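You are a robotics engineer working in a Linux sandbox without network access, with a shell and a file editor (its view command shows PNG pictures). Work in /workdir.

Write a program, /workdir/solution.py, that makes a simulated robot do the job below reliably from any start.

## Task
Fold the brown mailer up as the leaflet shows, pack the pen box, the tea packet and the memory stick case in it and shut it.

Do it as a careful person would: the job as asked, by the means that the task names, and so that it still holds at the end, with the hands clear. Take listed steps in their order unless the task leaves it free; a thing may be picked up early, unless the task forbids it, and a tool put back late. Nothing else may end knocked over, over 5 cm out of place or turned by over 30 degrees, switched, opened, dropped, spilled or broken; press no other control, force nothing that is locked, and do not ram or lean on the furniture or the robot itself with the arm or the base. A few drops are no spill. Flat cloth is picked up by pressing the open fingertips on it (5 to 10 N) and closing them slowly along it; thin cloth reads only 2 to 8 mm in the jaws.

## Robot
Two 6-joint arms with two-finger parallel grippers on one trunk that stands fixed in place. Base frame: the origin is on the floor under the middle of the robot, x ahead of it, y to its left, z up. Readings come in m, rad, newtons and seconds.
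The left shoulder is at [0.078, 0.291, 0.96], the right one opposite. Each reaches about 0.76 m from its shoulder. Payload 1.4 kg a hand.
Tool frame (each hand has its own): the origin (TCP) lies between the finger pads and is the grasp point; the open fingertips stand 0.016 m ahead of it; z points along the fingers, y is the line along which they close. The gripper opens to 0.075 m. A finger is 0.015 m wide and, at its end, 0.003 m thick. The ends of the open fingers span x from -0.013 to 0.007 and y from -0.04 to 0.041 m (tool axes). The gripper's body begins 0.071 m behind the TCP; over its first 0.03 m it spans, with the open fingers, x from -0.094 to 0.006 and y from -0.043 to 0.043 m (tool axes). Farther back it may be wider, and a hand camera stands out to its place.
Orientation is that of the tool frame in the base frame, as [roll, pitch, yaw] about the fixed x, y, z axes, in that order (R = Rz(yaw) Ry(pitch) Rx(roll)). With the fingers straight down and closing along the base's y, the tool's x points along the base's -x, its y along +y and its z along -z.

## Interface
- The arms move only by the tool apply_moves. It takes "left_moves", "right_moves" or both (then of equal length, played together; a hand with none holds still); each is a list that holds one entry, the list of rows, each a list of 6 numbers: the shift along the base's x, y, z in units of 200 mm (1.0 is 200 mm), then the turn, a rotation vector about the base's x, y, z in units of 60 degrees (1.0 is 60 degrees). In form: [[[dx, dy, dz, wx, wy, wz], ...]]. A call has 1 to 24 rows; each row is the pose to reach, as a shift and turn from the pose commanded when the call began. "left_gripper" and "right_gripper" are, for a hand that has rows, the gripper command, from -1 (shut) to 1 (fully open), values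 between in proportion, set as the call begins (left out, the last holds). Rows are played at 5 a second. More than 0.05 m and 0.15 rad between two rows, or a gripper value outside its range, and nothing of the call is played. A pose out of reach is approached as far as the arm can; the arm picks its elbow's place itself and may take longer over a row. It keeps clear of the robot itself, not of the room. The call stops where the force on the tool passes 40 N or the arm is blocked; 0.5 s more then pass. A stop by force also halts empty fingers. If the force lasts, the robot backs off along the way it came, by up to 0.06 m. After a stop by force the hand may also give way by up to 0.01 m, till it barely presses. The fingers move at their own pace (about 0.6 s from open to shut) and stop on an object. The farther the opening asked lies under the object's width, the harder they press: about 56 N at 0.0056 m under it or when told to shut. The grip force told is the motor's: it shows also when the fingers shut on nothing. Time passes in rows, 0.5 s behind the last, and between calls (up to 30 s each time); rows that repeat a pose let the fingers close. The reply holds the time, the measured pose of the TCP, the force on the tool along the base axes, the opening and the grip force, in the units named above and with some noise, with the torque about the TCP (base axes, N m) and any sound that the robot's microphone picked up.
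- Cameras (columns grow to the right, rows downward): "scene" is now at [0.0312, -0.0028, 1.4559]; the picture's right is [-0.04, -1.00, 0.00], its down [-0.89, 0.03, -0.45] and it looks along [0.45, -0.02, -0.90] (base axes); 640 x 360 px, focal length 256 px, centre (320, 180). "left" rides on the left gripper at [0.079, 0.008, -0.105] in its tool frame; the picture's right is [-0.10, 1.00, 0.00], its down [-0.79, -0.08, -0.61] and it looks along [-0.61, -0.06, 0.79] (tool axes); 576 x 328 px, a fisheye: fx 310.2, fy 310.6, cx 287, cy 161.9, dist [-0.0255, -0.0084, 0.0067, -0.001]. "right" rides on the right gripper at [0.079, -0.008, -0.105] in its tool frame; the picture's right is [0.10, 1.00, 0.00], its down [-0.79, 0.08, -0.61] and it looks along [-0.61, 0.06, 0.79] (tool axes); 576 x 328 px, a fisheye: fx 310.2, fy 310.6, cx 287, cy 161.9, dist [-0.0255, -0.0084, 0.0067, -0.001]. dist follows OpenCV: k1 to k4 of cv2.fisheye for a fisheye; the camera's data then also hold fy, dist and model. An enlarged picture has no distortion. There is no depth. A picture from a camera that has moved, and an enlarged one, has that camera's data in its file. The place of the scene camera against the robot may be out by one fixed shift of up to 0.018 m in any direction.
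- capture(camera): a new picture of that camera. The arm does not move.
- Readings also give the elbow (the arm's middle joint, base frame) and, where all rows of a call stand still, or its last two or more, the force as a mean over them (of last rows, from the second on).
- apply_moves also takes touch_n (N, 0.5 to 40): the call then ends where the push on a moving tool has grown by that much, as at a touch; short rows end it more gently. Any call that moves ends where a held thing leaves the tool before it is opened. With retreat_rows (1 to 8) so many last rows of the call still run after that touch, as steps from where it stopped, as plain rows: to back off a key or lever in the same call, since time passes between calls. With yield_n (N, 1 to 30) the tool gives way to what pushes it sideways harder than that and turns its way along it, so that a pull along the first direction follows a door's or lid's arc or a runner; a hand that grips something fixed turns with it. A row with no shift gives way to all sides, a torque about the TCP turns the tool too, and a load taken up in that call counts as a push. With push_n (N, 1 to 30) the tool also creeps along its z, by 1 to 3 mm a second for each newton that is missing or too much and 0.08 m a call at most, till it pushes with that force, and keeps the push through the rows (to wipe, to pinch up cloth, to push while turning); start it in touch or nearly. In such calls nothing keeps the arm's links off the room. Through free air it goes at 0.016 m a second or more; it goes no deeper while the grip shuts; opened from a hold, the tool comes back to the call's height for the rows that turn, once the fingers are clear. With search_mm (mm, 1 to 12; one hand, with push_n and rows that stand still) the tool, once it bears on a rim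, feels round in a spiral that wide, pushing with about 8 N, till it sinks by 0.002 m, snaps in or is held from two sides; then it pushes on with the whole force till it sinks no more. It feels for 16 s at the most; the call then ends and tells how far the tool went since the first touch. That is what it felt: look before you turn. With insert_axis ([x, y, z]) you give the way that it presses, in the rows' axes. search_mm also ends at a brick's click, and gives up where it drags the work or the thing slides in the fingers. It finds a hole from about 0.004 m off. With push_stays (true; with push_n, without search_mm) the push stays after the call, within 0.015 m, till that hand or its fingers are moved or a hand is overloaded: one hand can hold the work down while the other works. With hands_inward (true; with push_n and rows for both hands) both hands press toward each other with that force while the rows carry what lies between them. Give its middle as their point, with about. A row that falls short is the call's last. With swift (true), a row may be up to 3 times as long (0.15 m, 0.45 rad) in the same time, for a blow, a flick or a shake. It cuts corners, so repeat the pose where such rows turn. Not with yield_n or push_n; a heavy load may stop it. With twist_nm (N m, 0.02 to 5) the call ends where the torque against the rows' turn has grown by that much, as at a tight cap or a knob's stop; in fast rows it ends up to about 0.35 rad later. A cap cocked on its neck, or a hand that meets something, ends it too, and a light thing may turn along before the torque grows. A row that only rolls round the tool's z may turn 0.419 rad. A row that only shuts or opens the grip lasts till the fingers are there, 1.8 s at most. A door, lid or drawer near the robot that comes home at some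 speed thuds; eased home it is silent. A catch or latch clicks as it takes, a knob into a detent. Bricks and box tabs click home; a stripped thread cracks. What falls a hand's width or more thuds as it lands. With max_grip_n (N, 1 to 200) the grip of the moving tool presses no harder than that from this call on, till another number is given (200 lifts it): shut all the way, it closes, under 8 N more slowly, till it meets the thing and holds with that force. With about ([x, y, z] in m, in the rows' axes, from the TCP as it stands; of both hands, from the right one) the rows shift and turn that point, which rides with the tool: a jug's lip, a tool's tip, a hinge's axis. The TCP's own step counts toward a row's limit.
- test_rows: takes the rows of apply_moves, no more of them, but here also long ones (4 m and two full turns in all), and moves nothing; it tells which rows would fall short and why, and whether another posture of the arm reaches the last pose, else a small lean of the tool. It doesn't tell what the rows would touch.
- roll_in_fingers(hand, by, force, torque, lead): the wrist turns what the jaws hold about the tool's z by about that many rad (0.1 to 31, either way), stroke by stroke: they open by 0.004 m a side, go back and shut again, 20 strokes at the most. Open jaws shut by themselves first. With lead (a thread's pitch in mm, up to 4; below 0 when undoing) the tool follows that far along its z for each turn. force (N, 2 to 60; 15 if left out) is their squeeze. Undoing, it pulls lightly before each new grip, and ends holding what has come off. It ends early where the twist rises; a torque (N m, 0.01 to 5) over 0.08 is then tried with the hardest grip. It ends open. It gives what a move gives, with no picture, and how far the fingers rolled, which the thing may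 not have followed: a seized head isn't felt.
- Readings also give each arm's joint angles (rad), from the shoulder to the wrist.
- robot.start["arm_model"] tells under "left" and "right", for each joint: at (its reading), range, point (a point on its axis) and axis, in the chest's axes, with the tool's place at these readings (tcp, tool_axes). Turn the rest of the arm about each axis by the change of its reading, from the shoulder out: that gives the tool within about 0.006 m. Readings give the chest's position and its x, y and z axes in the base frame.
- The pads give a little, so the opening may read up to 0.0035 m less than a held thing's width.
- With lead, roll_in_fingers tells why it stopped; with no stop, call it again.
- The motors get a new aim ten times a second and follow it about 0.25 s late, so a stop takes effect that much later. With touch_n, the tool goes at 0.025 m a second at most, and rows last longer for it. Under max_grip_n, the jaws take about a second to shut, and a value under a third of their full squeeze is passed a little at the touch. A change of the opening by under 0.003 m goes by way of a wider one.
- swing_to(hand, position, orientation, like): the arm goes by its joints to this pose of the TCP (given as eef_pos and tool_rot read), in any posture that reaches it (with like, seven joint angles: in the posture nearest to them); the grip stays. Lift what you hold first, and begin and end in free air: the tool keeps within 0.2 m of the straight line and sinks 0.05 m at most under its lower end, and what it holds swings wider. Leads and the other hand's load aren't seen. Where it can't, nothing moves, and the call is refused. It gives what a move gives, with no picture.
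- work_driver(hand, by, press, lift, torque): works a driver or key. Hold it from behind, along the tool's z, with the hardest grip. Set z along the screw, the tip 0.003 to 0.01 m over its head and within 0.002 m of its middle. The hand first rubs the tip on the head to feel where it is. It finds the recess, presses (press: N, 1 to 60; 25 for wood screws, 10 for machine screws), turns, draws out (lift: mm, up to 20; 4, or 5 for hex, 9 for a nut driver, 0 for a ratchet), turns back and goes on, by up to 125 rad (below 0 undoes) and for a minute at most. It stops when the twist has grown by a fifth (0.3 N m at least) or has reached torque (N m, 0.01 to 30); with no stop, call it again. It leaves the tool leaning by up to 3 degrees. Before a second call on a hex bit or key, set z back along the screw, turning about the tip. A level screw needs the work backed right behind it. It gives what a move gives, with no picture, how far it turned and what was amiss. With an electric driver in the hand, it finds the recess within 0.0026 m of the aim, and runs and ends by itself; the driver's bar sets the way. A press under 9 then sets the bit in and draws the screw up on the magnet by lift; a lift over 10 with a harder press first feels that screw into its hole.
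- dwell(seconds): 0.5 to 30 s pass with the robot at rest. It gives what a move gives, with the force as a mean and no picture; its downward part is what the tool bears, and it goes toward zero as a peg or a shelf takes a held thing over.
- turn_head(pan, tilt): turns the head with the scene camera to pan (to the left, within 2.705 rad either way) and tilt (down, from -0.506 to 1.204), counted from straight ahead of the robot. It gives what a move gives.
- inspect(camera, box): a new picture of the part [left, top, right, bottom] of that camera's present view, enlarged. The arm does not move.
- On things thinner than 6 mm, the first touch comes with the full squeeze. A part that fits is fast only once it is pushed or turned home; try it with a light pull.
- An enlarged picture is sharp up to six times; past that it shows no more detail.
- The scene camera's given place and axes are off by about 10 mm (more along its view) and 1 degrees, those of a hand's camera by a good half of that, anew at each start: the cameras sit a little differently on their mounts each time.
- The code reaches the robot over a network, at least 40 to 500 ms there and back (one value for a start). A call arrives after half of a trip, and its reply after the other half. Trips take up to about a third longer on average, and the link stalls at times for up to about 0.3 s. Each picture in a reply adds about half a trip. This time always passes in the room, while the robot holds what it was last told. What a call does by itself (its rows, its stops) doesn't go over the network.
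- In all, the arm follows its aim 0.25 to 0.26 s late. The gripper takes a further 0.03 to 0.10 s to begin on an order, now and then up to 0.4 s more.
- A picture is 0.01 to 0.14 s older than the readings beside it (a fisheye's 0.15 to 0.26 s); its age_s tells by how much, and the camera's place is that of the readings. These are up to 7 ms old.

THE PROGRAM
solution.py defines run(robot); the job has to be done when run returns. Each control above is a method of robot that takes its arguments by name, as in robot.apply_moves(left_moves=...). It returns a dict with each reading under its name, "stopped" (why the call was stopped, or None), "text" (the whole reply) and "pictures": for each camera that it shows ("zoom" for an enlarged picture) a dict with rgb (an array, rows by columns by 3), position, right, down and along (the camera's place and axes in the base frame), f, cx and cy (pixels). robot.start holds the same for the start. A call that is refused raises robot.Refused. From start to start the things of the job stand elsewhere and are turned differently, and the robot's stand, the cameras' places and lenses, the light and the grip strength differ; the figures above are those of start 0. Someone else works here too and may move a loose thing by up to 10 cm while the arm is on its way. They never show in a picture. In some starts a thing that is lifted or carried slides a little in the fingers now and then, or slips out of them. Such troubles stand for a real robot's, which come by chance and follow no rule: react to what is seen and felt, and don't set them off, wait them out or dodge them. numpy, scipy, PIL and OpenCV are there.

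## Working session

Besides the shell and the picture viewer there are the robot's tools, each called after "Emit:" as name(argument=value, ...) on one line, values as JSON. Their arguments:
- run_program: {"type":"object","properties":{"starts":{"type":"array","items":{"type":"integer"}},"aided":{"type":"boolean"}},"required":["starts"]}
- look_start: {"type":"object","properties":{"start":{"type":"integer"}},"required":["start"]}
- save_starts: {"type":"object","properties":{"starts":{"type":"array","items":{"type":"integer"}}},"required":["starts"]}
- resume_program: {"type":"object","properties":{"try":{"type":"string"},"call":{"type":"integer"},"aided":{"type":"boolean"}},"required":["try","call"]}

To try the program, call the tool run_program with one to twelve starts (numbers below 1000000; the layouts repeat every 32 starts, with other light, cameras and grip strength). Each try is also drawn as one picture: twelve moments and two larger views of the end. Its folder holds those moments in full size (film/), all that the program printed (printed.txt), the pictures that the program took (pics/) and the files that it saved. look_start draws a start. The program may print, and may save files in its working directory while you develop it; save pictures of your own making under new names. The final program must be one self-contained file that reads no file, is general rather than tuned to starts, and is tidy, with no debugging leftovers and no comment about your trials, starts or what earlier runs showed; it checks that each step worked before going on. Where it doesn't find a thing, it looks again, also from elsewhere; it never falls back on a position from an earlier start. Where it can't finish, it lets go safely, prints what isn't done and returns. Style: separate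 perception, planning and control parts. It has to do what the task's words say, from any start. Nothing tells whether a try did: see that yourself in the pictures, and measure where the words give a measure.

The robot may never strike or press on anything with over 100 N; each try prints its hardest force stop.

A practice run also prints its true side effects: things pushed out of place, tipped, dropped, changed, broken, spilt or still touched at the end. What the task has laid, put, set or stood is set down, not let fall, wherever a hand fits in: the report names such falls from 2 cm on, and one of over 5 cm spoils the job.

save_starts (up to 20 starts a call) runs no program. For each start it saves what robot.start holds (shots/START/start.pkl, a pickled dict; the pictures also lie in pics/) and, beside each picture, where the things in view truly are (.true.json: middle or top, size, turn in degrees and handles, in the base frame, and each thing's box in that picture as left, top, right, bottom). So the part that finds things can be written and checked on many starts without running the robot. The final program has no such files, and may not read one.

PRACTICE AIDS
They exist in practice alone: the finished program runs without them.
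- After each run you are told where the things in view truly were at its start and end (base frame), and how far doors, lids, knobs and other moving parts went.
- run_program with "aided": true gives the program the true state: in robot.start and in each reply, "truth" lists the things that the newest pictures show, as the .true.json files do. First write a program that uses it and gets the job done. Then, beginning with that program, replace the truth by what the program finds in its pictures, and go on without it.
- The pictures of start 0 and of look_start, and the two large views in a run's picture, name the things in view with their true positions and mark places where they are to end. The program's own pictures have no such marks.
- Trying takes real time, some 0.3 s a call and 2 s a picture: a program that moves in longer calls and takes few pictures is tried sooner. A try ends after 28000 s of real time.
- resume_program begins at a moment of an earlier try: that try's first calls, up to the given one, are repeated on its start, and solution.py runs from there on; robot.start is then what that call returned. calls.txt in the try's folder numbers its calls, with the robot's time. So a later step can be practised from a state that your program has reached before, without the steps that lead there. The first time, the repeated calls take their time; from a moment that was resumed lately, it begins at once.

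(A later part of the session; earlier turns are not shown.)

```bash
cd /workdir; cat src/n_end.py src/o_things.py
```

```text
# ---------------------------------------------------------------- control: shutting the lid

def lid_at(angle, wall=83):
    return Pose(vec(0, 54, 1.5) + rx(wall) @ vec(0, 70.8, 0), rx(angle))


def wing_at(lid, angle):
    return lid @ Pose(vec(84.6, 0, 0), rz(-angle))


def tuck_at(lid, angle):
    return lid @ Pose(vec(0, 0, 103.4), rx(angle))


def both(job, aim, stations, jaws=None, **options):
    paths = {hand: [aim(job.side(hand), *station) for station in stations] for hand in HANDS}
    job.arms.move(paths, jaws=None if jaws is None else {hand: jaws for hand in HANDS}, **options)


def by_wing(job, side, lid, angle, press=0, slid=0, pull=0, back_off=0):
    """The command for a hand that has a wing between its jaws, with the tray slid back and pressed on the table."""
    axes = held(out=54, twist=90)
    frame = lid_at(lid).shifted(vec(0, slid, 0))
    wing = wing_at(frame, angle)
    pose = side.aim(wing.of(vec(47, 0, 57) - back_off * axes[:, 2]), wing.R @ axes)
    hinge = job.frame.of((frame.p + vec(80, 0, 0)) * side.mirror)
    return pushing(side.hand, pose, job.frame.R @ vec(0, -pull, -press), pose.local(hinge))


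def lid_angle(job):
    """How far the lid leans forward from upright."""
    return job.folds["lid"] + job.folds["back wall"] - 90


def take_wings(job, *hands):
    def path(hand):
        return [by_wing(job, job.side(hand), lid_angle(job), job.folds[HANDS[hand] + " wing"], back_off=back_off) for back_off in (50, 0)]

    job.arms.move({hand: path(hand) for hand in hands}, jaws=dict.fromkeys(hands, 45), step=25)
    if not shut_on_card(job.arms, *hands):
        raise Hitch("the jaws missed a wing")


def crease_tuck(job, peak=96):
    """Pinches the tuck flap and tips it forward while the other hand holds the lid by a wing."""
    holder, side = job.side(LEFT), job.side(RIGHT)
    take_wings(job, LEFT)
    holder.move(by_wing(job, holder, -5, 0, 3, pull=1))
    axes = held(out=44, twist=90)

    def lid(angle):
        return np.interp(angle, [50, peak], [-5, -13])

    def aim(angle, back_off=0):
        tuck = tuck_at(lid_at(lid(angle)), angle)
        return side.aim(tuck.of(vec(0, 0, 44) - back_off * axes[:, 2]), tuck.R @ axes)

    def bend(angles, **options):
        job.arms.move({LEFT: [by_wing(job, holder, lid(a), 0, 3, pull=1) for a in angles],
                       RIGHT: [aim(a) for a in angles]}, **options)

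    start = max(job.folds["tuck"], 12)
    side.move([aim(start, 50), aim(start)], jaws=65, step=25)
    if not shut_on_card(job.arms, RIGHT):
        raise Hitch("the jaws missed the tuck flap")
    bend(span(start, peak, 8), wait=1)
    bend(span(peak, peak / 2, 8))
    side.jaws(36)
    side.move(aim(peak / 2, 55), step=20)
    let_go(job, LEFT, 40, 50)
    rest(job, *HANDS)


def wings_in(job, peak=68, lifted=7, lowered=27):
    """Creases the lid, turns both wings square and lets the lid down till the side walls hold them.
    The tray is slid back meanwhile, for the sake of the wrists."""
    start, turned = lid_angle(job), np.mean([job.folds[name + " wing"] for name in HANDS.values()])
    back = (job.frame.p - job.stand.p)[0]
    closer = (job.arms.offset[LEFT] - job.arms.offset[RIGHT])[1]
    square = min(90 + math.degrees((2 * 84.6 - closer - WRIST_GAP) / 380), 95)

    def aim(side, lid, angle, press, slid=60, sway=0, back_off=0):
        return by_wing(job, side, lid, angle + sway * side.hand, press, slid - back, back_off=back_off)

    take_wings(job, *HANDS)
    both(job, aim, [(start, a, 2, back) for a in span(turned + 1, 0, 8)]
         + [(t, 0, 2, np.interp(t, [5, peak], [back, 80])) for t in span(start, peak, 7)], wait=1)
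    both(job, aim, [(t, 0, 3, np.interp(t, [lifted, peak], [60, 80])) for t in span(peak, lifted, 7)]
         + [(lifted, a, 2.5) for a in span(0, square, 8)], wait=1)
    both(job, aim, [(t, square, 2.5, 60, sway) for t, sway in ((13, 0), (19, 0), (22, 4), (24, -4), (26, 2), (lowered, 0))], step=10, swing=4)
    both(job, aim, [(lowered, 90, 0)], jaws=12, wait=2)
    both(job, aim, [(lowered, 90, 0, 60, 0, 28)], step=15)
    job.frame = job.frame.shifted(job.frame.R @ vec(0, 60 - back, 0))
    job.arms.move({hand: job.side(hand).aim(vec(165, -40, 150), held(out=20, back=30, twist=30)) for hand in HANDS}, step=20)
    rest(job, *HANDS)


def lift_lid(job, hand):
    """Stands the lid up again by the wing that is still outside."""
    side, angle = job.side(hand), job.folds[HANDS[hand] + " wing"]
    take_wings(job, hand)
    side.move([by_wing(job, side, t, angle, 4) for t in span(lid_angle(job), 0, 6)], wait=2)
    let_go(job, hand, 30, 40)
    rest(job, hand)


def tuck_in(job):
    """Swings the tuck flap behind the front wall with one finger and takes the lid down with the other,
    while the second hand backs the box up."""
    stop, guide = job.side(LEFT), job.side(RIGHT)
    opening = 58
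    lid, tuck = lid_angle(job), job.folds["tuck"]

    def steer(lid, angle, reach, tilt, force, press=0, lift=0):
        flap = tuck_at(lid_at(lid), angle)
        point = flap.of(vec(0, np.interp(angle, [50, 100], [5, 2.5]) + lift, reach))
        return guide.aim(point, rx(tilt) @ held(out=28, twist=90), flap.R @ vec(0, -force, -force * np.interp(angle, [75, 108], [0.45, 0])) - press * UP,
                         vec(0, opening / 2 + 1, 16))

    def back_up(force=0, aside=0, behind=0, lift=0):
        return stop.aim(vec(aside - 10, 70 + behind, 56 + lift), held(out=50, back=-2, twist=90), vec(0, -force, 0))

    def follow(*stations):
        job.arms.move({LEFT: [back_up(max(station[4] - 1, 0)) for station in stations],
                       RIGHT: [steer(*station) for station in stations]}, step=7)

    stop.move([back_up(0, 170, 0, 70), back_up(0, 100, 20, 50), back_up(0, 0, 15), back_up()], jaws=0, step=25)
    over = steer(lid, tuck, 54, 16, 0, 0, 30)
    guide.move([over.shifted(job.frame.R @ vec(130, 0, 0)), over, steer(lid, tuck, 54, 16, 0, 0, 8)], jaws=opening, step=25)
    follow((lid + 1, tuck, 54, 16, 0.2), (37, 58, 53, 22, 0.6))
    follow((42, 68, 51, 29, 1.4), (43, 78, 49, 31, 2.2))
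    follow((43, 88, 47, 30, 3), (44, 98, 44, 26, 3.6))
    follow((47, 108, 42, 17, 3.8))
    follow((55, 108, 42, 16, 3, 2), (62, 108, 42, 22, 2.5, 3), (69, 108, 42, 29, 2, 3.5))
    rear, axes = guide.place(vec(0, -opening / 2, 16)), guide.axes()
    for tilt, opening in ((-13, opening), (-22, 75)):
        job.arms.move({LEFT: back_up(), RIGHT: guide.aim(rear, rx(tilt) @ axes, vec(0, 0, -5.5), vec(0, -opening / 2, 16))},
                      jaws={RIGHT: opening}, step=8, swing=5)
    guide.move(guide.aim(guide.place() + vec(25, -10, 70), guide.axes()), step=15)
    stop.move([back_up(0, 0, 15), back_up(0, 100, 20, 60)], step=20)
    rest(job, *HANDS, height=150)


def press_lid(job, level=88):
    """Presses the lid down till the fingertip is felt to be level with the walls."""
    side = job.side(RIGHT)
    axes = held(out=4, back=10, twist=90)

    def on_lid(lid, lift=0):
        return lid_at(lid).of(vec(15, 1.5 + lift, 84))

    side.move([side.aim(on_lid(60, 45), axes), side.aim(on_lid(60, 10), axes)], jaws=0, step=20)
    side.move([side.aim(on_lid(t), axes, -2 * UP) for t in span(60, level - 4, 6)], step=6, wait=2)
    for _ in range(10):
        left = side.place()[2] - on_lid(level)[2]
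        if left < 1 or side.force()[2] < -16:
            break
        side.move(job.arms.command[RIGHT].shifted(-min(left + 0.5, 8) * UP), step=4, wait=2)
    side.move([side.aim(on_lid(level, 5), axes), side.aim(on_lid(level, 60), axes)], step=10)
    rest(job, RIGHT)


# ---------------------------------------------------------------- control: moving the blank and the things

def reaching(hand, point):
    """Tool axes, in the base frame, with which a hand reaches a point on the table most easily."""
    away = point[:2] - vec(60, -300 * hand)
    lean = np.interp(np.linalg.norm(away), [380, 630], [0, 42])
    return rz(math.degrees(math.atan2(away[1], away[0]))) @ ry(-lean) @ DOWN


def slide(job, goal, press=7):
    """Drags the flat blank to the goal under two fingertips."""
    spots = {LEFT: vec(-150, 0, 3), RIGHT: vec(195, 0, 3)}

    def aim(hand, frame, lift=0, force=None):
        point = frame.of(spots[hand]) + lift * UP
        R = reaching(hand, point)
        pose = Pose(point - R @ TIP, R)
        return pose if force is None else pushing(hand, pose, force)

    start = job.frame
    job.arms.move({hand: [aim(hand, start, 100), aim(hand, start, 15)] for hand in HANDS}, jaws={LEFT: 0, RIGHT: 0})
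    job.arms.move({hand: aim(hand, start, 0, -press * UP) for hand in HANDS}, step=8)
    paths = {}
    for hand in HANDS:
        way = goal.of(spots[hand]) - start.of(spots[hand])
        force = press * (0.5 * way / max(np.linalg.norm(way), 4) - UP)
        paths[hand] = [aim(hand, start.toward(goal, part), 0, force) for part in np.linspace(0, 1, 5)]
    job.arms.move(paths, step=15)
    job.arms.move({hand: [aim(hand, goal, 0, -press * UP), aim(hand, goal, 60)] for hand in HANDS}, step=15)
    job.frame = goal
    rest(job, *HANDS)


def match_fingertips(job, aims):
    """Touches the blank lightly and, from where the fingertips are seen, brings camera and hands to agree."""
    arms = job.arms
    arms.move({hand: [aim.shifted(100 * UP), aim.shifted(20 * UP)] for hand, aim in aims.items()}, jaws=dict.fromkeys(aims, 0))
    arms.move({hand: pushing(hand, aim.shifted(-3 * UP), -3 * UP) for hand, aim in aims.items()}, step=6, wait=2)
    view = job.eyes.view([aim.of(TIP) for aim in aims.values()], 36)
    tools = {hand: arms.pose(hand) for hand in aims}
    tips = {hand: find_fingertip(view, tool, job.frame) for hand, tool in tools.items()}
    arms.move({hand: aim.shifted(30 * UP) for hand, aim in aims.items()}, step=12)
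    rest(job, *aims)
    before = job.frame
    look(job)
    if any(tip is None for tip in tips.values()) or np.linalg.norm(job.frame.p - before.p) > 15:
        raise Hitch("the fingertips were not seen on the blank")
    errors = {hand: (tips[hand] - tool.of(CORNER)) * (1, 1, 0) for hand, tool in tools.items()}
    common = np.mean(list(errors.values()), 0)
    job.eyes.shift(-common)
    job.frame = job.frame.shifted(-common)
    for hand, error in errors.items():
        arms.correct(hand, np.clip(error - common, -6, 6))


def near_corner(table):
    return vec(table.front, table.right) + 10


def find_things(job):
    """Looks for the things that are not yet packed, if need be with the right arm elsewhere."""
    names = [name for name in THINGS if name not in job.packed]
    job.things = {}
    if not names:
        return
    for aside in (None, vec(-60, -70, 60), vec(150, -170, 90), vec(0, 330, 120)):
        if aside is not None:
            job.arms.move({RIGHT: parked(RIGHT).shifted(aside)})
        missing = [name for name in names if name not in job.things]
        job.things.update(job.eyes.things(missing, near_corner(job.table), (730, 130)))
        if len(job.things) == len(names):
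            return
    raise Failed("not found: " + ", ".join(name for name in names if name not in job.things))


def others_than(job, name):
    return {other: pose for other, pose in job.things.items() if other != name}


def standing_card(job):
    """Points on the edges of the mailer's upright parts."""
    poses = panel_poses(job.frame, job.folds)
    points = np.vstack([poses[name].of(rim[:, 0]) for name, rim in RIMS.items()])
    return points[points[:, 2] > TABLE + 15]


def straddle(job, hold, name):
    """Lowers the open fingers round a thing. Where one lands on top of it, they lift and shift to that side."""
    arms, across = job.arms, unit(hold.R[:, 1] * (1, 1, 0))
    way = None
    for shift in (0, 8, -8, 16, -16):
        trial = hold.shifted(shift * (way or 0) * across)
        arms.move({RIGHT: [trial.shifted(22 * UP), trial, pushing(RIGHT, trial, -1 * UP)]}, step=9, wait=1)
        if arms.pose(RIGHT).p[2] - hold.p[2] < 7:
            return trial
        way = way or np.sign(arms.force(RIGHT) @ across)
        arms.move({RIGHT: trial.shifted(22 * UP)}, step=12)
    raise Hitch(f"a finger keeps coming down on top of the {name}")


def take(job, name, goal, lift):
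    """Takes a thing up from the table, after a last look at it from close above. Returns the grip."""
    arms, thing = job.arms, THINGS[name]
    for _ in range(3):
        pose = job.things[name]
        grip = choose_grip(name, pose, others_than(job, name), goal, lift, standing_card(job))
        if not grip:
            raise Hitch(f"the {name} is out of reach")
        arms.move({RIGHT: [grip.hold.shifted(90 * UP), grip.hold.shifted(HOVER * UP)]}, jaws={RIGHT: grip.opening})
        seen = job.eyes.things([name], np.maximum(pose.p[:2] - 120, near_corner(job.table)), pose.p[:2] + 120).get(name)
        if not seen or (np.linalg.norm(seen.p - pose.p) < 10 and abs(wrap(seen.yaw - pose.yaw, 180)) < 10):
            break
        job.things[name] = seen
    grip = grip._replace(hold=straddle(job, grip.hold, name))
    arms.move({RIGHT: grip.hold}, jaws={RIGHT: 0}, wait=2, max_grip_n=35)
    if abs(arms.opening(RIGHT) - thing.width) > 7:
        raise Hitch(f"the jaws missed the {name}")
    arms.carrying = True
    arms.move({RIGHT: grip.hold.shifted(HOVER * UP)}, step=15)
    return grip


def set_down(job, name, grip):
    arms = job.arms
    arms.move({RIGHT: [grip.put.shifted(12 * UP), pushing(RIGHT, grip.put, -2.5 * UP)]}, step=10, wait=1)
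    if abs(arms.opening(RIGHT) - THINGS[name].width) > 7:
        raise Hitch(f"the {name} slipped out")
    lower(arms)
    arms.move({RIGHT: arms.pose(RIGHT)}, jaws={RIGHT: arms.opening(RIGHT) + 6}, wait=2, max_grip_n=200)


def put_aside(job, name, room):
    """Moves a thing out of the work room."""
    pose, others = job.things[name], others_than(job, name)
    spots = (spot for spot in free_spots(job.table, room, name, pose, others)[:200:8]
             if choose_grip(name, pose, others, spot, HOVER, standing_card(job)))
    spot = next(spots, None)
    if not spot:
        raise Failed(f"there is no room to put the {name} aside")
    grip = take(job, name, spot, HOVER)
    job.arms.move({RIGHT: grip.put.shifted(HOVER * UP)}, step=25)
    set_down(job, name, grip)
    job.arms.move({RIGHT: grip.put.shifted(30 * UP)}, step=12)
    rest(job, RIGHT)


def put_in(job, name):
    """Lays a thing in the middle of the tray, on those that are already there."""
    floor = CARD + sum(THINGS[packed].height for packed in job.packed)
    lift = 105 - floor
    grip = take(job, name, job.frame.shifted(floor * UP), lift)
    here = job.arms.command[RIGHT]
    x, y, _ = job.frame.local(here.p)
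    turning = 290 if y > -20 else 235
    way_in = [grip.put.shifted(job.frame.R @ vec(x, -15, height)) for x, height in ((turning, HOVER - floor), (215, lift), (0, lift))]
    job.arms.move({RIGHT: [here.shifted(job.frame.R @ vec(max(turning - x, 0), 0, 0))] + way_in}, step=28)
    if THINGS[name].length > 120:
        off = job.eyes.off_middle(name, job.frame.shifted(job.frame.R @ vec(0, -15, floor + lift)))
        grip = grip._replace(put=grip.put.shifted(job.frame.R @ vec(-off, 0, 0)))
    job.arms.move({RIGHT: grip.put.shifted((lift - 15) * UP)}, step=15)
    set_down(job, name, grip)
    job.packed.append(name)
    job.arms.move({RIGHT: [grip.put.shifted(25 * UP), grip.put.shifted((lift - 15) * UP)]}, step=14)
    job.arms.move({RIGHT: way_in[2:0:-1]})
    rest(job, RIGHT)
```

```bash
cd /workdir; cat src/p_job.py src/x_dev.py; cat build.py; cat lg.sh; cat dev/ed.py
```

```text
# ---------------------------------------------------------------- the job, stage by stage

def persist(job, goal, done, act, check=look, tries=3):
    """Acts and checks until a goal is met."""
    trouble = "it did not hold"
    for job.attempt in range(tries):
        if done():
            return
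        try:
            act()
        except Hitch as hitch:
            trouble = hitch
            withdraw(job)
        check(job)
    if not done():
        raise Failed(f"{goal}: {trouble}")


def insist(job, goal, act, check=look, tries=3):
    """Acts until that goes through without a hitch."""
    done = []
    persist(job, goal, lambda: done, lambda: done.append(act()), check, tries)


def bend(job, name, least, act, expected, tries=3):
    """Acts until a crease is seen to keep at least this angle."""
    persist(job, f"folding the {name}", lambda: job.folds[name] >= least, act,
            lambda job: look(job, {name: expected}, {name: (min(job.folds[name], 0) - 10, expected + 34)}), tries)


def off_stand(job, distance, angle):
    return np.linalg.norm(job.frame.p - job.stand.p) > distance or abs(wrap(job.frame.yaw - job.stand.yaw)) > angle


def survey(job):
    """Finds the blank, the table and the things, and matches the camera to the right hand."""
    rest(job, *HANDS, height=200)
    for pan, tilt in ((0.08, 1.1), (0.35, 1.0), (-0.25, 1.0), (0.08, 0.85)):
        view = job.eyes.turn(pan, tilt)
        job.frame = job.eyes.learn(MailerFinder(view).locate(on_table(420, 100, -90), FLAT, 330, 180))
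        if job.frame:
            break
    else:
        raise Failed("the flat mailer was not found")

    insist(job, "matching the camera to the hand",
           lambda: match_fingertips(job, {RIGHT: touch_spots(job.frame)[job.attempt]}), lambda job: None)
    view = job.eyes.marked(job.eyes.whole)
    job.table = find_table(view, view.colours(job.eyes.card_light))
    if not job.table:
        raise Failed("the table's edges were not found")
    job.stand = choose_stand(job.table)
    find_things(job)


def make_room(job):
    room = work_room(job.table, job.frame, job.stand)

    def in_the_way():
        return [name for name, pose in job.things.items() if lies_on(job.table.area, room, name, pose)]

    persist(job, "clearing the table", lambda: not in_the_way(),
            lambda: put_aside(job, in_the_way()[job.attempt // 3 % len(in_the_way())], room), find_things, tries=8)


def place_blank(job):
    look(job)
    persist(job, "placing the blank", lambda: not off_stand(job, 20, 6), lambda: slide(job, job.stand), tries=4)
    job.frame = job.eyes.learn(job.frame) or job.frame
    insist(job, "matching the camera to the hands",
           lambda: match_fingertips(job, {hand: job.side(hand).aim(vec(48, 15, CARD), held(out=28)) for hand in HANDS}),
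           lambda job: None)
    persist(job, "placing the blank", lambda: not off_stand(job, 9, 3), lambda: slide(job, job.stand), tries=4)


def fold_back_ears(job):
    for hand in (RIGHT, LEFT):
        bend(job, HANDS[hand] + " back ear", 75, lambda: fold_back_ear(job, hand), 90, tries=6)


def fold_front_wall(job):
    bend(job, "front wall", 14, lambda: crease_front_wall(job), 22)
    job.folds.update({name + " front ear": -39 for name in HANDS.values()})
    bend(job, "front wall", 82, lambda: raise_front_wall(job), 90)


def fold_front_ears(job):
    for hand in (RIGHT, LEFT):
        bend(job, HANDS[hand] + " front ear", 78, lambda: fold_front_ear(job, hand), 92)


def crease_side(job, hand):
    def act():
        pinch_front_wall(job, -hand)
        crease_strip(job, hand)
        if hand == RIGHT:
            let_go(job, LEFT)
            rest(job, LEFT)

    bend(job, HANDS[hand] + " outer wall", 30, act, 46)


def roll_side(job, hand):
    """Rolls a side wall in while the other hand holds the mailer, and checks that it is locked."""
    name = HANDS[hand]
    before = job.arms.clicks
    try:
        for _ in range(3):
            if roll(job, hand):
                break
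            if hand == RIGHT:
                trim_back_wall(job, 84)
            else:
                look(job)
        let_go(job, -hand)
        rest(job, -hand)
    except Hitch:
        withdraw(job)
    look(job, {f"{name} outer wall": 90, f"{name} wall top": 90, f"{name} inner wall": 90},
         {f"{name} outer wall": (40, 92), "back wall": (76, 92)})
    if job.arms.clicks == before or job.folds[name + " outer wall"] < 80:
        raise Failed(f"the {name} wall's tabs did not click home")
    job.folds.update({f"{name} {part}": 90 for part in ("outer wall", "front ear", "back ear")})


def crease_right_side(job):
    crease_side(job, RIGHT)


def fold_right_side(job):
    insist(job, "raising the back wall", lambda: hold_back_wall_up(job), lambda job: look(job, {}, {"back wall": (0, 50)}))
    roll_side(job, RIGHT)


def fold_left_side(job):
    crease_side(job, LEFT)
    roll_side(job, LEFT)


def pack(job):
    def check(job):
        look(job)
        find_things(job)
        job.packed += [name for name, pose in job.things.items() if (np.abs(job.frame.local(pose.p)[:2]) < (80, 60)).all()]

    find_things(job)
    for name in THINGS:
        persist(job, f"packing the {name}", lambda: name in job.packed, lambda: put_in(job, name), check, tries=5)


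def straighten(job):
    def act():
        pinch_front_wall(job, LEFT)
        let_go(job, LEFT)
        rest(job, LEFT)

    persist(job, "setting the tray straight", lambda: not off_stand(job, 20, 5), act)


def bend_tuck(job):
    straighten(job)
    persist(job, "bending the tuck flap", lambda: job.folds["tuck"] >= 38, lambda: crease_tuck(job),
            lambda job: look(job, {"tuck": 47}, {"lid": (-8, 8), "tuck": (0, 64)}))


def bend_wings(job):
    def outside():
        return [hand for hand, name in HANDS.items() if job.folds[name + " wing"] < 68]

    def act():
        if len(outside()) == 1:
            lift_lid(job, *outside())
        else:
            wings_in(job)

    def check(job):
        look(job, {"lid": 34, "left wing": 85, "right wing": 85}, {"lid": (0, 60), "tuck": (28, 64)},
             {"left wing": (0, 92)}, {"right wing": (0, 92)})

    straighten(job)
    persist(job, "turning the wings in", lambda: not outside(), act, check, tries=6)


def shut(job):
    """The lid springs back to about 35 degrees unless the tuck flap is inside."""
    pressed = []

    def check(job):
        view = look(job, {"lid": 90, "tuck": 88}, {"lid": (24, 58), "tuck": (32, 64)})
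        if job.folds["lid"] > 47:
            job.folds["lid"] = find_lid_crease(view, job.frame, job.folds)

    def act():
        if job.folds["lid"] > 47:
            pressed.append(press_lid(job))
        else:
            tuck_in(job)

    persist(job, "shutting the lid", lambda: pressed and lid_angle(job) > 81, act, check, tries=6)


STAGES = [survey, make_room, place_blank, fold_back_ears, fold_front_wall, fold_front_ears, crease_right_side,
          fold_right_side, fold_left_side, pack, bend_tuck, bend_wings, shut]


def run(robot):
    job = Job(robot)
    for done, stage in enumerate(STAGES):
        try:
            stage(job)
        except (Failed, robot.Refused) as failure:
            print(f"Stopped: {failure}. Not done:", ", ".join(rest.__name__.replace("_", " ") for rest in STAGES[done:]))
            withdraw(job)
            return

# ================================================================ development harness
import sys, pickle, base64, builtins, traceback
np.set_printoptions(precision=1, suppress=True, linewidth=170)
array=np.array
def log(*a,f='log.txt'):
    if OFFLINE: return builtins.print(*a) if f=='log.txt' else None
    for name in {f,'moves.txt'}:
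        with open(name,'a') as o: builtins.print(*a,file=o)
class Spy:
    def __init__(s,robot,n):
        s.r=robot; s.n=n; s.start=robot.start; s.Refused=robot.Refused; s.truth={}; s.fresh=set(); s.note(robot.start)
    def note(s,r):
        new={t['name'].replace('brown mailer ','').replace('lid wing','wing').replace('tuck flap','tuck'):t for t in r.get('truth') or []}
        s.truth.update(new); s.fresh=set(new)
    def __getattr__(s,name):
        def call(**k):
            r=getattr(s.r,name)(**k); s.n+=1; s.note(r)
            extra=[l for l in r['text'].split('\n') if 'out of reach' in l or l.startswith(('stopped','heard'))]
            if extra: log('  !!',s.n,where(),' | '.join(extra).replace(', approached as far as the arm can','')[:170])
            return r
        return call
def where():
    f=sys._getframe(1)
    while f and f.f_code.co_name in('move','call','jaws','where','_move','both','follow','bend','shut_on_card','pinch','look','_look','<lambda>'): f=f.f_back
    return f'{f.f_code.co_name}:{f.f_lineno-f.f_code.co_firstlineno}'
def short(k): return {'front wall':'FW','back wall':'BW'}.get(k) or (k[0].upper()+''.join(w[0] for w in k.split()[1:]) if ' ' in k else k)
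SEEN={}
def true_frame(spy,name='brown mailer'):
    m=spy.truth.get(name)
    return m and on_table(m['centre'][0]*1000,m['centre'][1]*1000,m['yaw'])
def changes(spy):
    new={k:t['now'] for k,t in spy.truth.items() if 'now' in t and abs(t['now']-SEEN.get(k,0))>0.9}; SEEN.update(new)
    m=spy.truth.get('brown mailer')
    return ' '.join(f'{short(k)}={a:.0f}' for k,a in new.items())+(f" @{m['centre'][0]*1000:.0f},{m['centre'][1]*1000:.0f},{m['yaw']:.0f}"+(f" T{m['tilt']}" if m['tilt'] else '') if m else '')
real_move=Arms.move
def _move(self,paths,*a,**k):
    try: real_move(self,paths,*a,**k)
    finally:
        if WATCH and where().split(':')[0] in WATCH: self.robot.capture(camera='scene')
        if JOB.frame: log(self.robot.n,where(),*[f"{HANDS[h][0]}{JOB.side(h).place().round().astype(int)} F{JOB.side(h).force()} w{self.opening(h):.1f} R{np.linalg.norm(self.reading[HANDS[h]+'_ft_force']):.0f}" for h in set(paths)|set(k.get('jaws') or ())],changes(self.robot),f='moves.txt')
Arms.move=_move
real_fit=MailerFinder.fit
def _fit(self,frame,folds,doubts,*a):
    out=real_fit(self,frame,folds,doubts,*a); spy=JOB.arms.robot; T=true_frame(spy)
    groups=doubts; doubts=[k for d in doubts for k in d]
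    tf={k:spy.truth[k]['now'] for k in FLAT if k in spy.fresh and 'now' in spy.truth[k]}
    odd=out[2]<0.85 or any(abs(out[1][k]-tf.get(k,out[1][k]))>6 for k in doubts)
    log(spy.n,'look q%.2f'%out[2],*['%s %.0f/%s'%(short(k),out[1][k],'%.0f'%tf[k] if k in tf else '?') for k in doubts],'e%.0f,%.0f,%.1f'%(*(out[0].p-T.p)[:2],out[0].yaw-T.yaw) if T else '',changes(spy),f='log.txt' if odd or doubts else 'moves.txt')
    pickle.dump(dict(pic=PIC[0],mount=tuple(JOB.eyes.mount),cast=JOB.eyes.cast,poses={h:tuple(JOB.arms.pose(h)) for h in HANDS},frame=tuple(frame),folds=folds,doubts=groups,more=a,true=tf),open('look_%03d.pkl'%spy.n,'wb'))
    return out
MailerFinder.fit=_fit
PIC=[None]; real_marked=Eyes.marked
def _marked(self,p): PIC[0]=p; return real_marked(self,p)
Eyes.marked=_marked
real_things=Eyes.things
def _things(self,names,low,high):
    out=real_things(self,names,low,high); spy=self.robot; bad=False; txt=[]
    for k in names:
        T=true_frame(spy,k)
        if k not in out: txt.append(k[0]+' none'); bad=True
        elif T: e=(out[k].p-T.p)[:2]; y=wrap(out[k].yaw-T.yaw,180); txt.append('%s@%.0f,%.0f e%.0f,%.0f,%.0f'%(k[0],*T.p[:2],*e,y)); bad|=np.linalg.norm(e)>14 or abs(y)>7
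    log(spy.n,'things',*txt,f='log.txt' if bad else 'moves.txt')
    pickle.dump(dict(pic=PIC[0],mount=tuple(self.mount),cast=self.cast,light=self.card_light,poses={h:tuple(JOB.arms.pose(h)) for h in HANDS},args=(names,low,high)),open('things_%03d.pkl'%spy.n,'wb'))
    return out
Eyes.things=_things
real_off=Eyes.off_middle
def _off(self,name,pose):
    o=real_off(self,name,pose); spy=self.robot; log(spy.n,'offmid %.0f/%s'%(o,'%.0f'%true_frame(spy).local(true_frame(spy,name).p)[0] if name in spy.fresh else '?')); return o
Eyes.off_middle=_off
real_match=match_fingertips
def match_fingertips(job,aims):
    real_match(job,aims); T=true_frame(job.arms.robot)
    log('matched',(job.frame.p-T.p)[:2] if T else '',job.arms.offset[RIGHT][:2])
def _hitch(self,*a): Exception.__init__(self,*a); log('  HITCH',JOB.arms.robot.n,str(a[0])[:110])
Hitch.__init__=_hitch
def print(*a): log(*a); builtins.print(*a)
def logged(stage):
    def go(job):
        log(f'== {stage.__name__} {job.arms.robot.n}',f='moves.txt'); stage(job)
        if OFFLINE: return
        spy=job.arms.robot; keep=lambda o,*no: {k:v for k,v in o.__dict__.items() if k not in no}
        flat=lambda d: eval(repr(d),dict(globals(),Pose=lambda p,R:('Pose',p,R)))
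        with np.printoptions(precision=12,threshold=100000):
            st=dict(n=spy.n,truth=spy.truth,job=repr(keep(job,'arms','eyes','table')),eyes=repr(keep(job.eyes,'arms','robot','whole')),arms=repr(keep(job.arms,'robot','reading')),
                whole={**job.eyes.whole,'rgb':None},table=(job.table.front,job.table.right,np.packbits(job.table.clutter)),reading={k:v for k,v in job.arms.reading.items() if k not in('pictures','text','truth')})
        pickle.dump(st,open('state_%03d.pkl'%spy.n,'wb')); log(f'== {stage.__name__} done {spy.n} t{job.arms.reading["clock"]:.0f}',changes(spy))
    go.__name__=stage.__name__
    return go
real_run=run; real_Job=Job
def run(robot):
    global JOB,Job,STAGES
    state=pickle.loads(base64.b64decode(STATE)) if STATE else None
    spy=Spy(robot,state['n'] if state else 0); JOB=job=real_Job(spy); Job=lambda robot: job
    if state:
        spy.truth={**state['truth'],**spy.truth}; changes(spy)
        job.__dict__.update(eval(state['job'])); job.eyes.__dict__.update(eval(state['eyes'])); job.arms.__dict__.update(eval(state['arms'])); job.arms.reading=state['reading']
        job.eyes.whole={**state['whole'],'rgb':np.zeros((360,640,3),np.uint8)}
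        area=Map((120,-620),(760,420)); job.table=Table(*state['table'][:2],area,np.unpackbits(state['table'][2])[:area.shape[0]*area.shape[1]].reshape(area.shape))
    names=[s.__name__ for s in STAGES]; todo=[]
    for t in TODO:
        if '..' in t: a,b=t.split('..'); todo+=STAGES[names.index(a) if a else 0:names.index(b)+1 if b else None]
        else: todo.append(eval('lambda job: '+t) if '(' in t else eval(t))
    STAGES=[logged(s) for s in todo]
    try: real_run(spy)
    except Exception: log(*[l[:150] for l in traceback.format_exc().split('\n')[5:] if l.startswith(('  File','<run','R','T','V','K','N','I','A','F','H','c','U','Z'))][-5:])
    if spy.truth: log('END',' '.join(f"{short(k)}={t['now']:.0f}" for k,t in spy.truth.items() if 'now' in t),*[f"{k[0]}{true_frame(spy).local(vec(*spy.truth[k]['centre'])*1000).round().astype(int)}" for k in THINGS if k in spy.truth])
"""build.py 'a..b;expr' [run call] [-w f1,f2] : dev build;  build.py final"""
import sys,glob,base64,os
def source(): return ''.join(open(f).read() for f in sorted(glob.glob('/workdir/src/[a-w]_*.py')))
def dev(todo,state=b'',offline=False,watch=()):
    extra=''.join(open(f).read() for f in sorted(glob.glob('/workdir/src/[x-z]_*.py')))
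    return source()+extra+f"\nTODO={todo!r}\nSTATE={base64.b64encode(state).decode()!r}\nOFFLINE={offline}\nWATCH={watch!r}\n"
if __name__=='__main__':
    a=sys.argv[1:]; state=b''; watch=()
    if '-w' in a: watch=a[a.index('-w')+1].split(','); a=a[:a.index('-w')]
    if len(a)>1:
        d=glob.glob(f'/workdir/runs/{a[1]}' if '_' in a[1] else f'/workdir/runs/{int(a[1]):03d}_*')[0]
        state=open(f'{d}/state_{int(a[2]):03d}.pkl','rb').read(); print('resume',os.path.basename(d),a[2])
    s=source() if a[0]=='final' else dev(a[0].split(';'),state,watch=watch); compile(s,'solution.py','exec'); open('/workdir/solution.py','w').write(s)
# terse logs: lg.sh [NNN ...]
R=$(ls -d /workdir/runs/* | tail -1); [ -z "$1" ] && set -- $(basename $R | cut -c1-3)
for n in "$@"; do for R in /workdir/runs/${n}_*; do echo "#### $(basename $R)"; python3 /workdir/dev/terse.py $R/log.txt; done; done
def sub(p,a,b,n=1):
    p='/workdir/src/'+p+'.py'; s=open(p).read(); assert a in s,(p,a); open(p,'w').write(s.replace(a,b) if n==0 else s.replace(a,b,n))
def between(p,a,b,new):
    p='/workdir/src/'+p+'.py'; s=open(p).read(); i=s.index(a); j=s.index(b,i) if b else len(s); open(p,'w').write(s[:i]+new+s[j:])
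```

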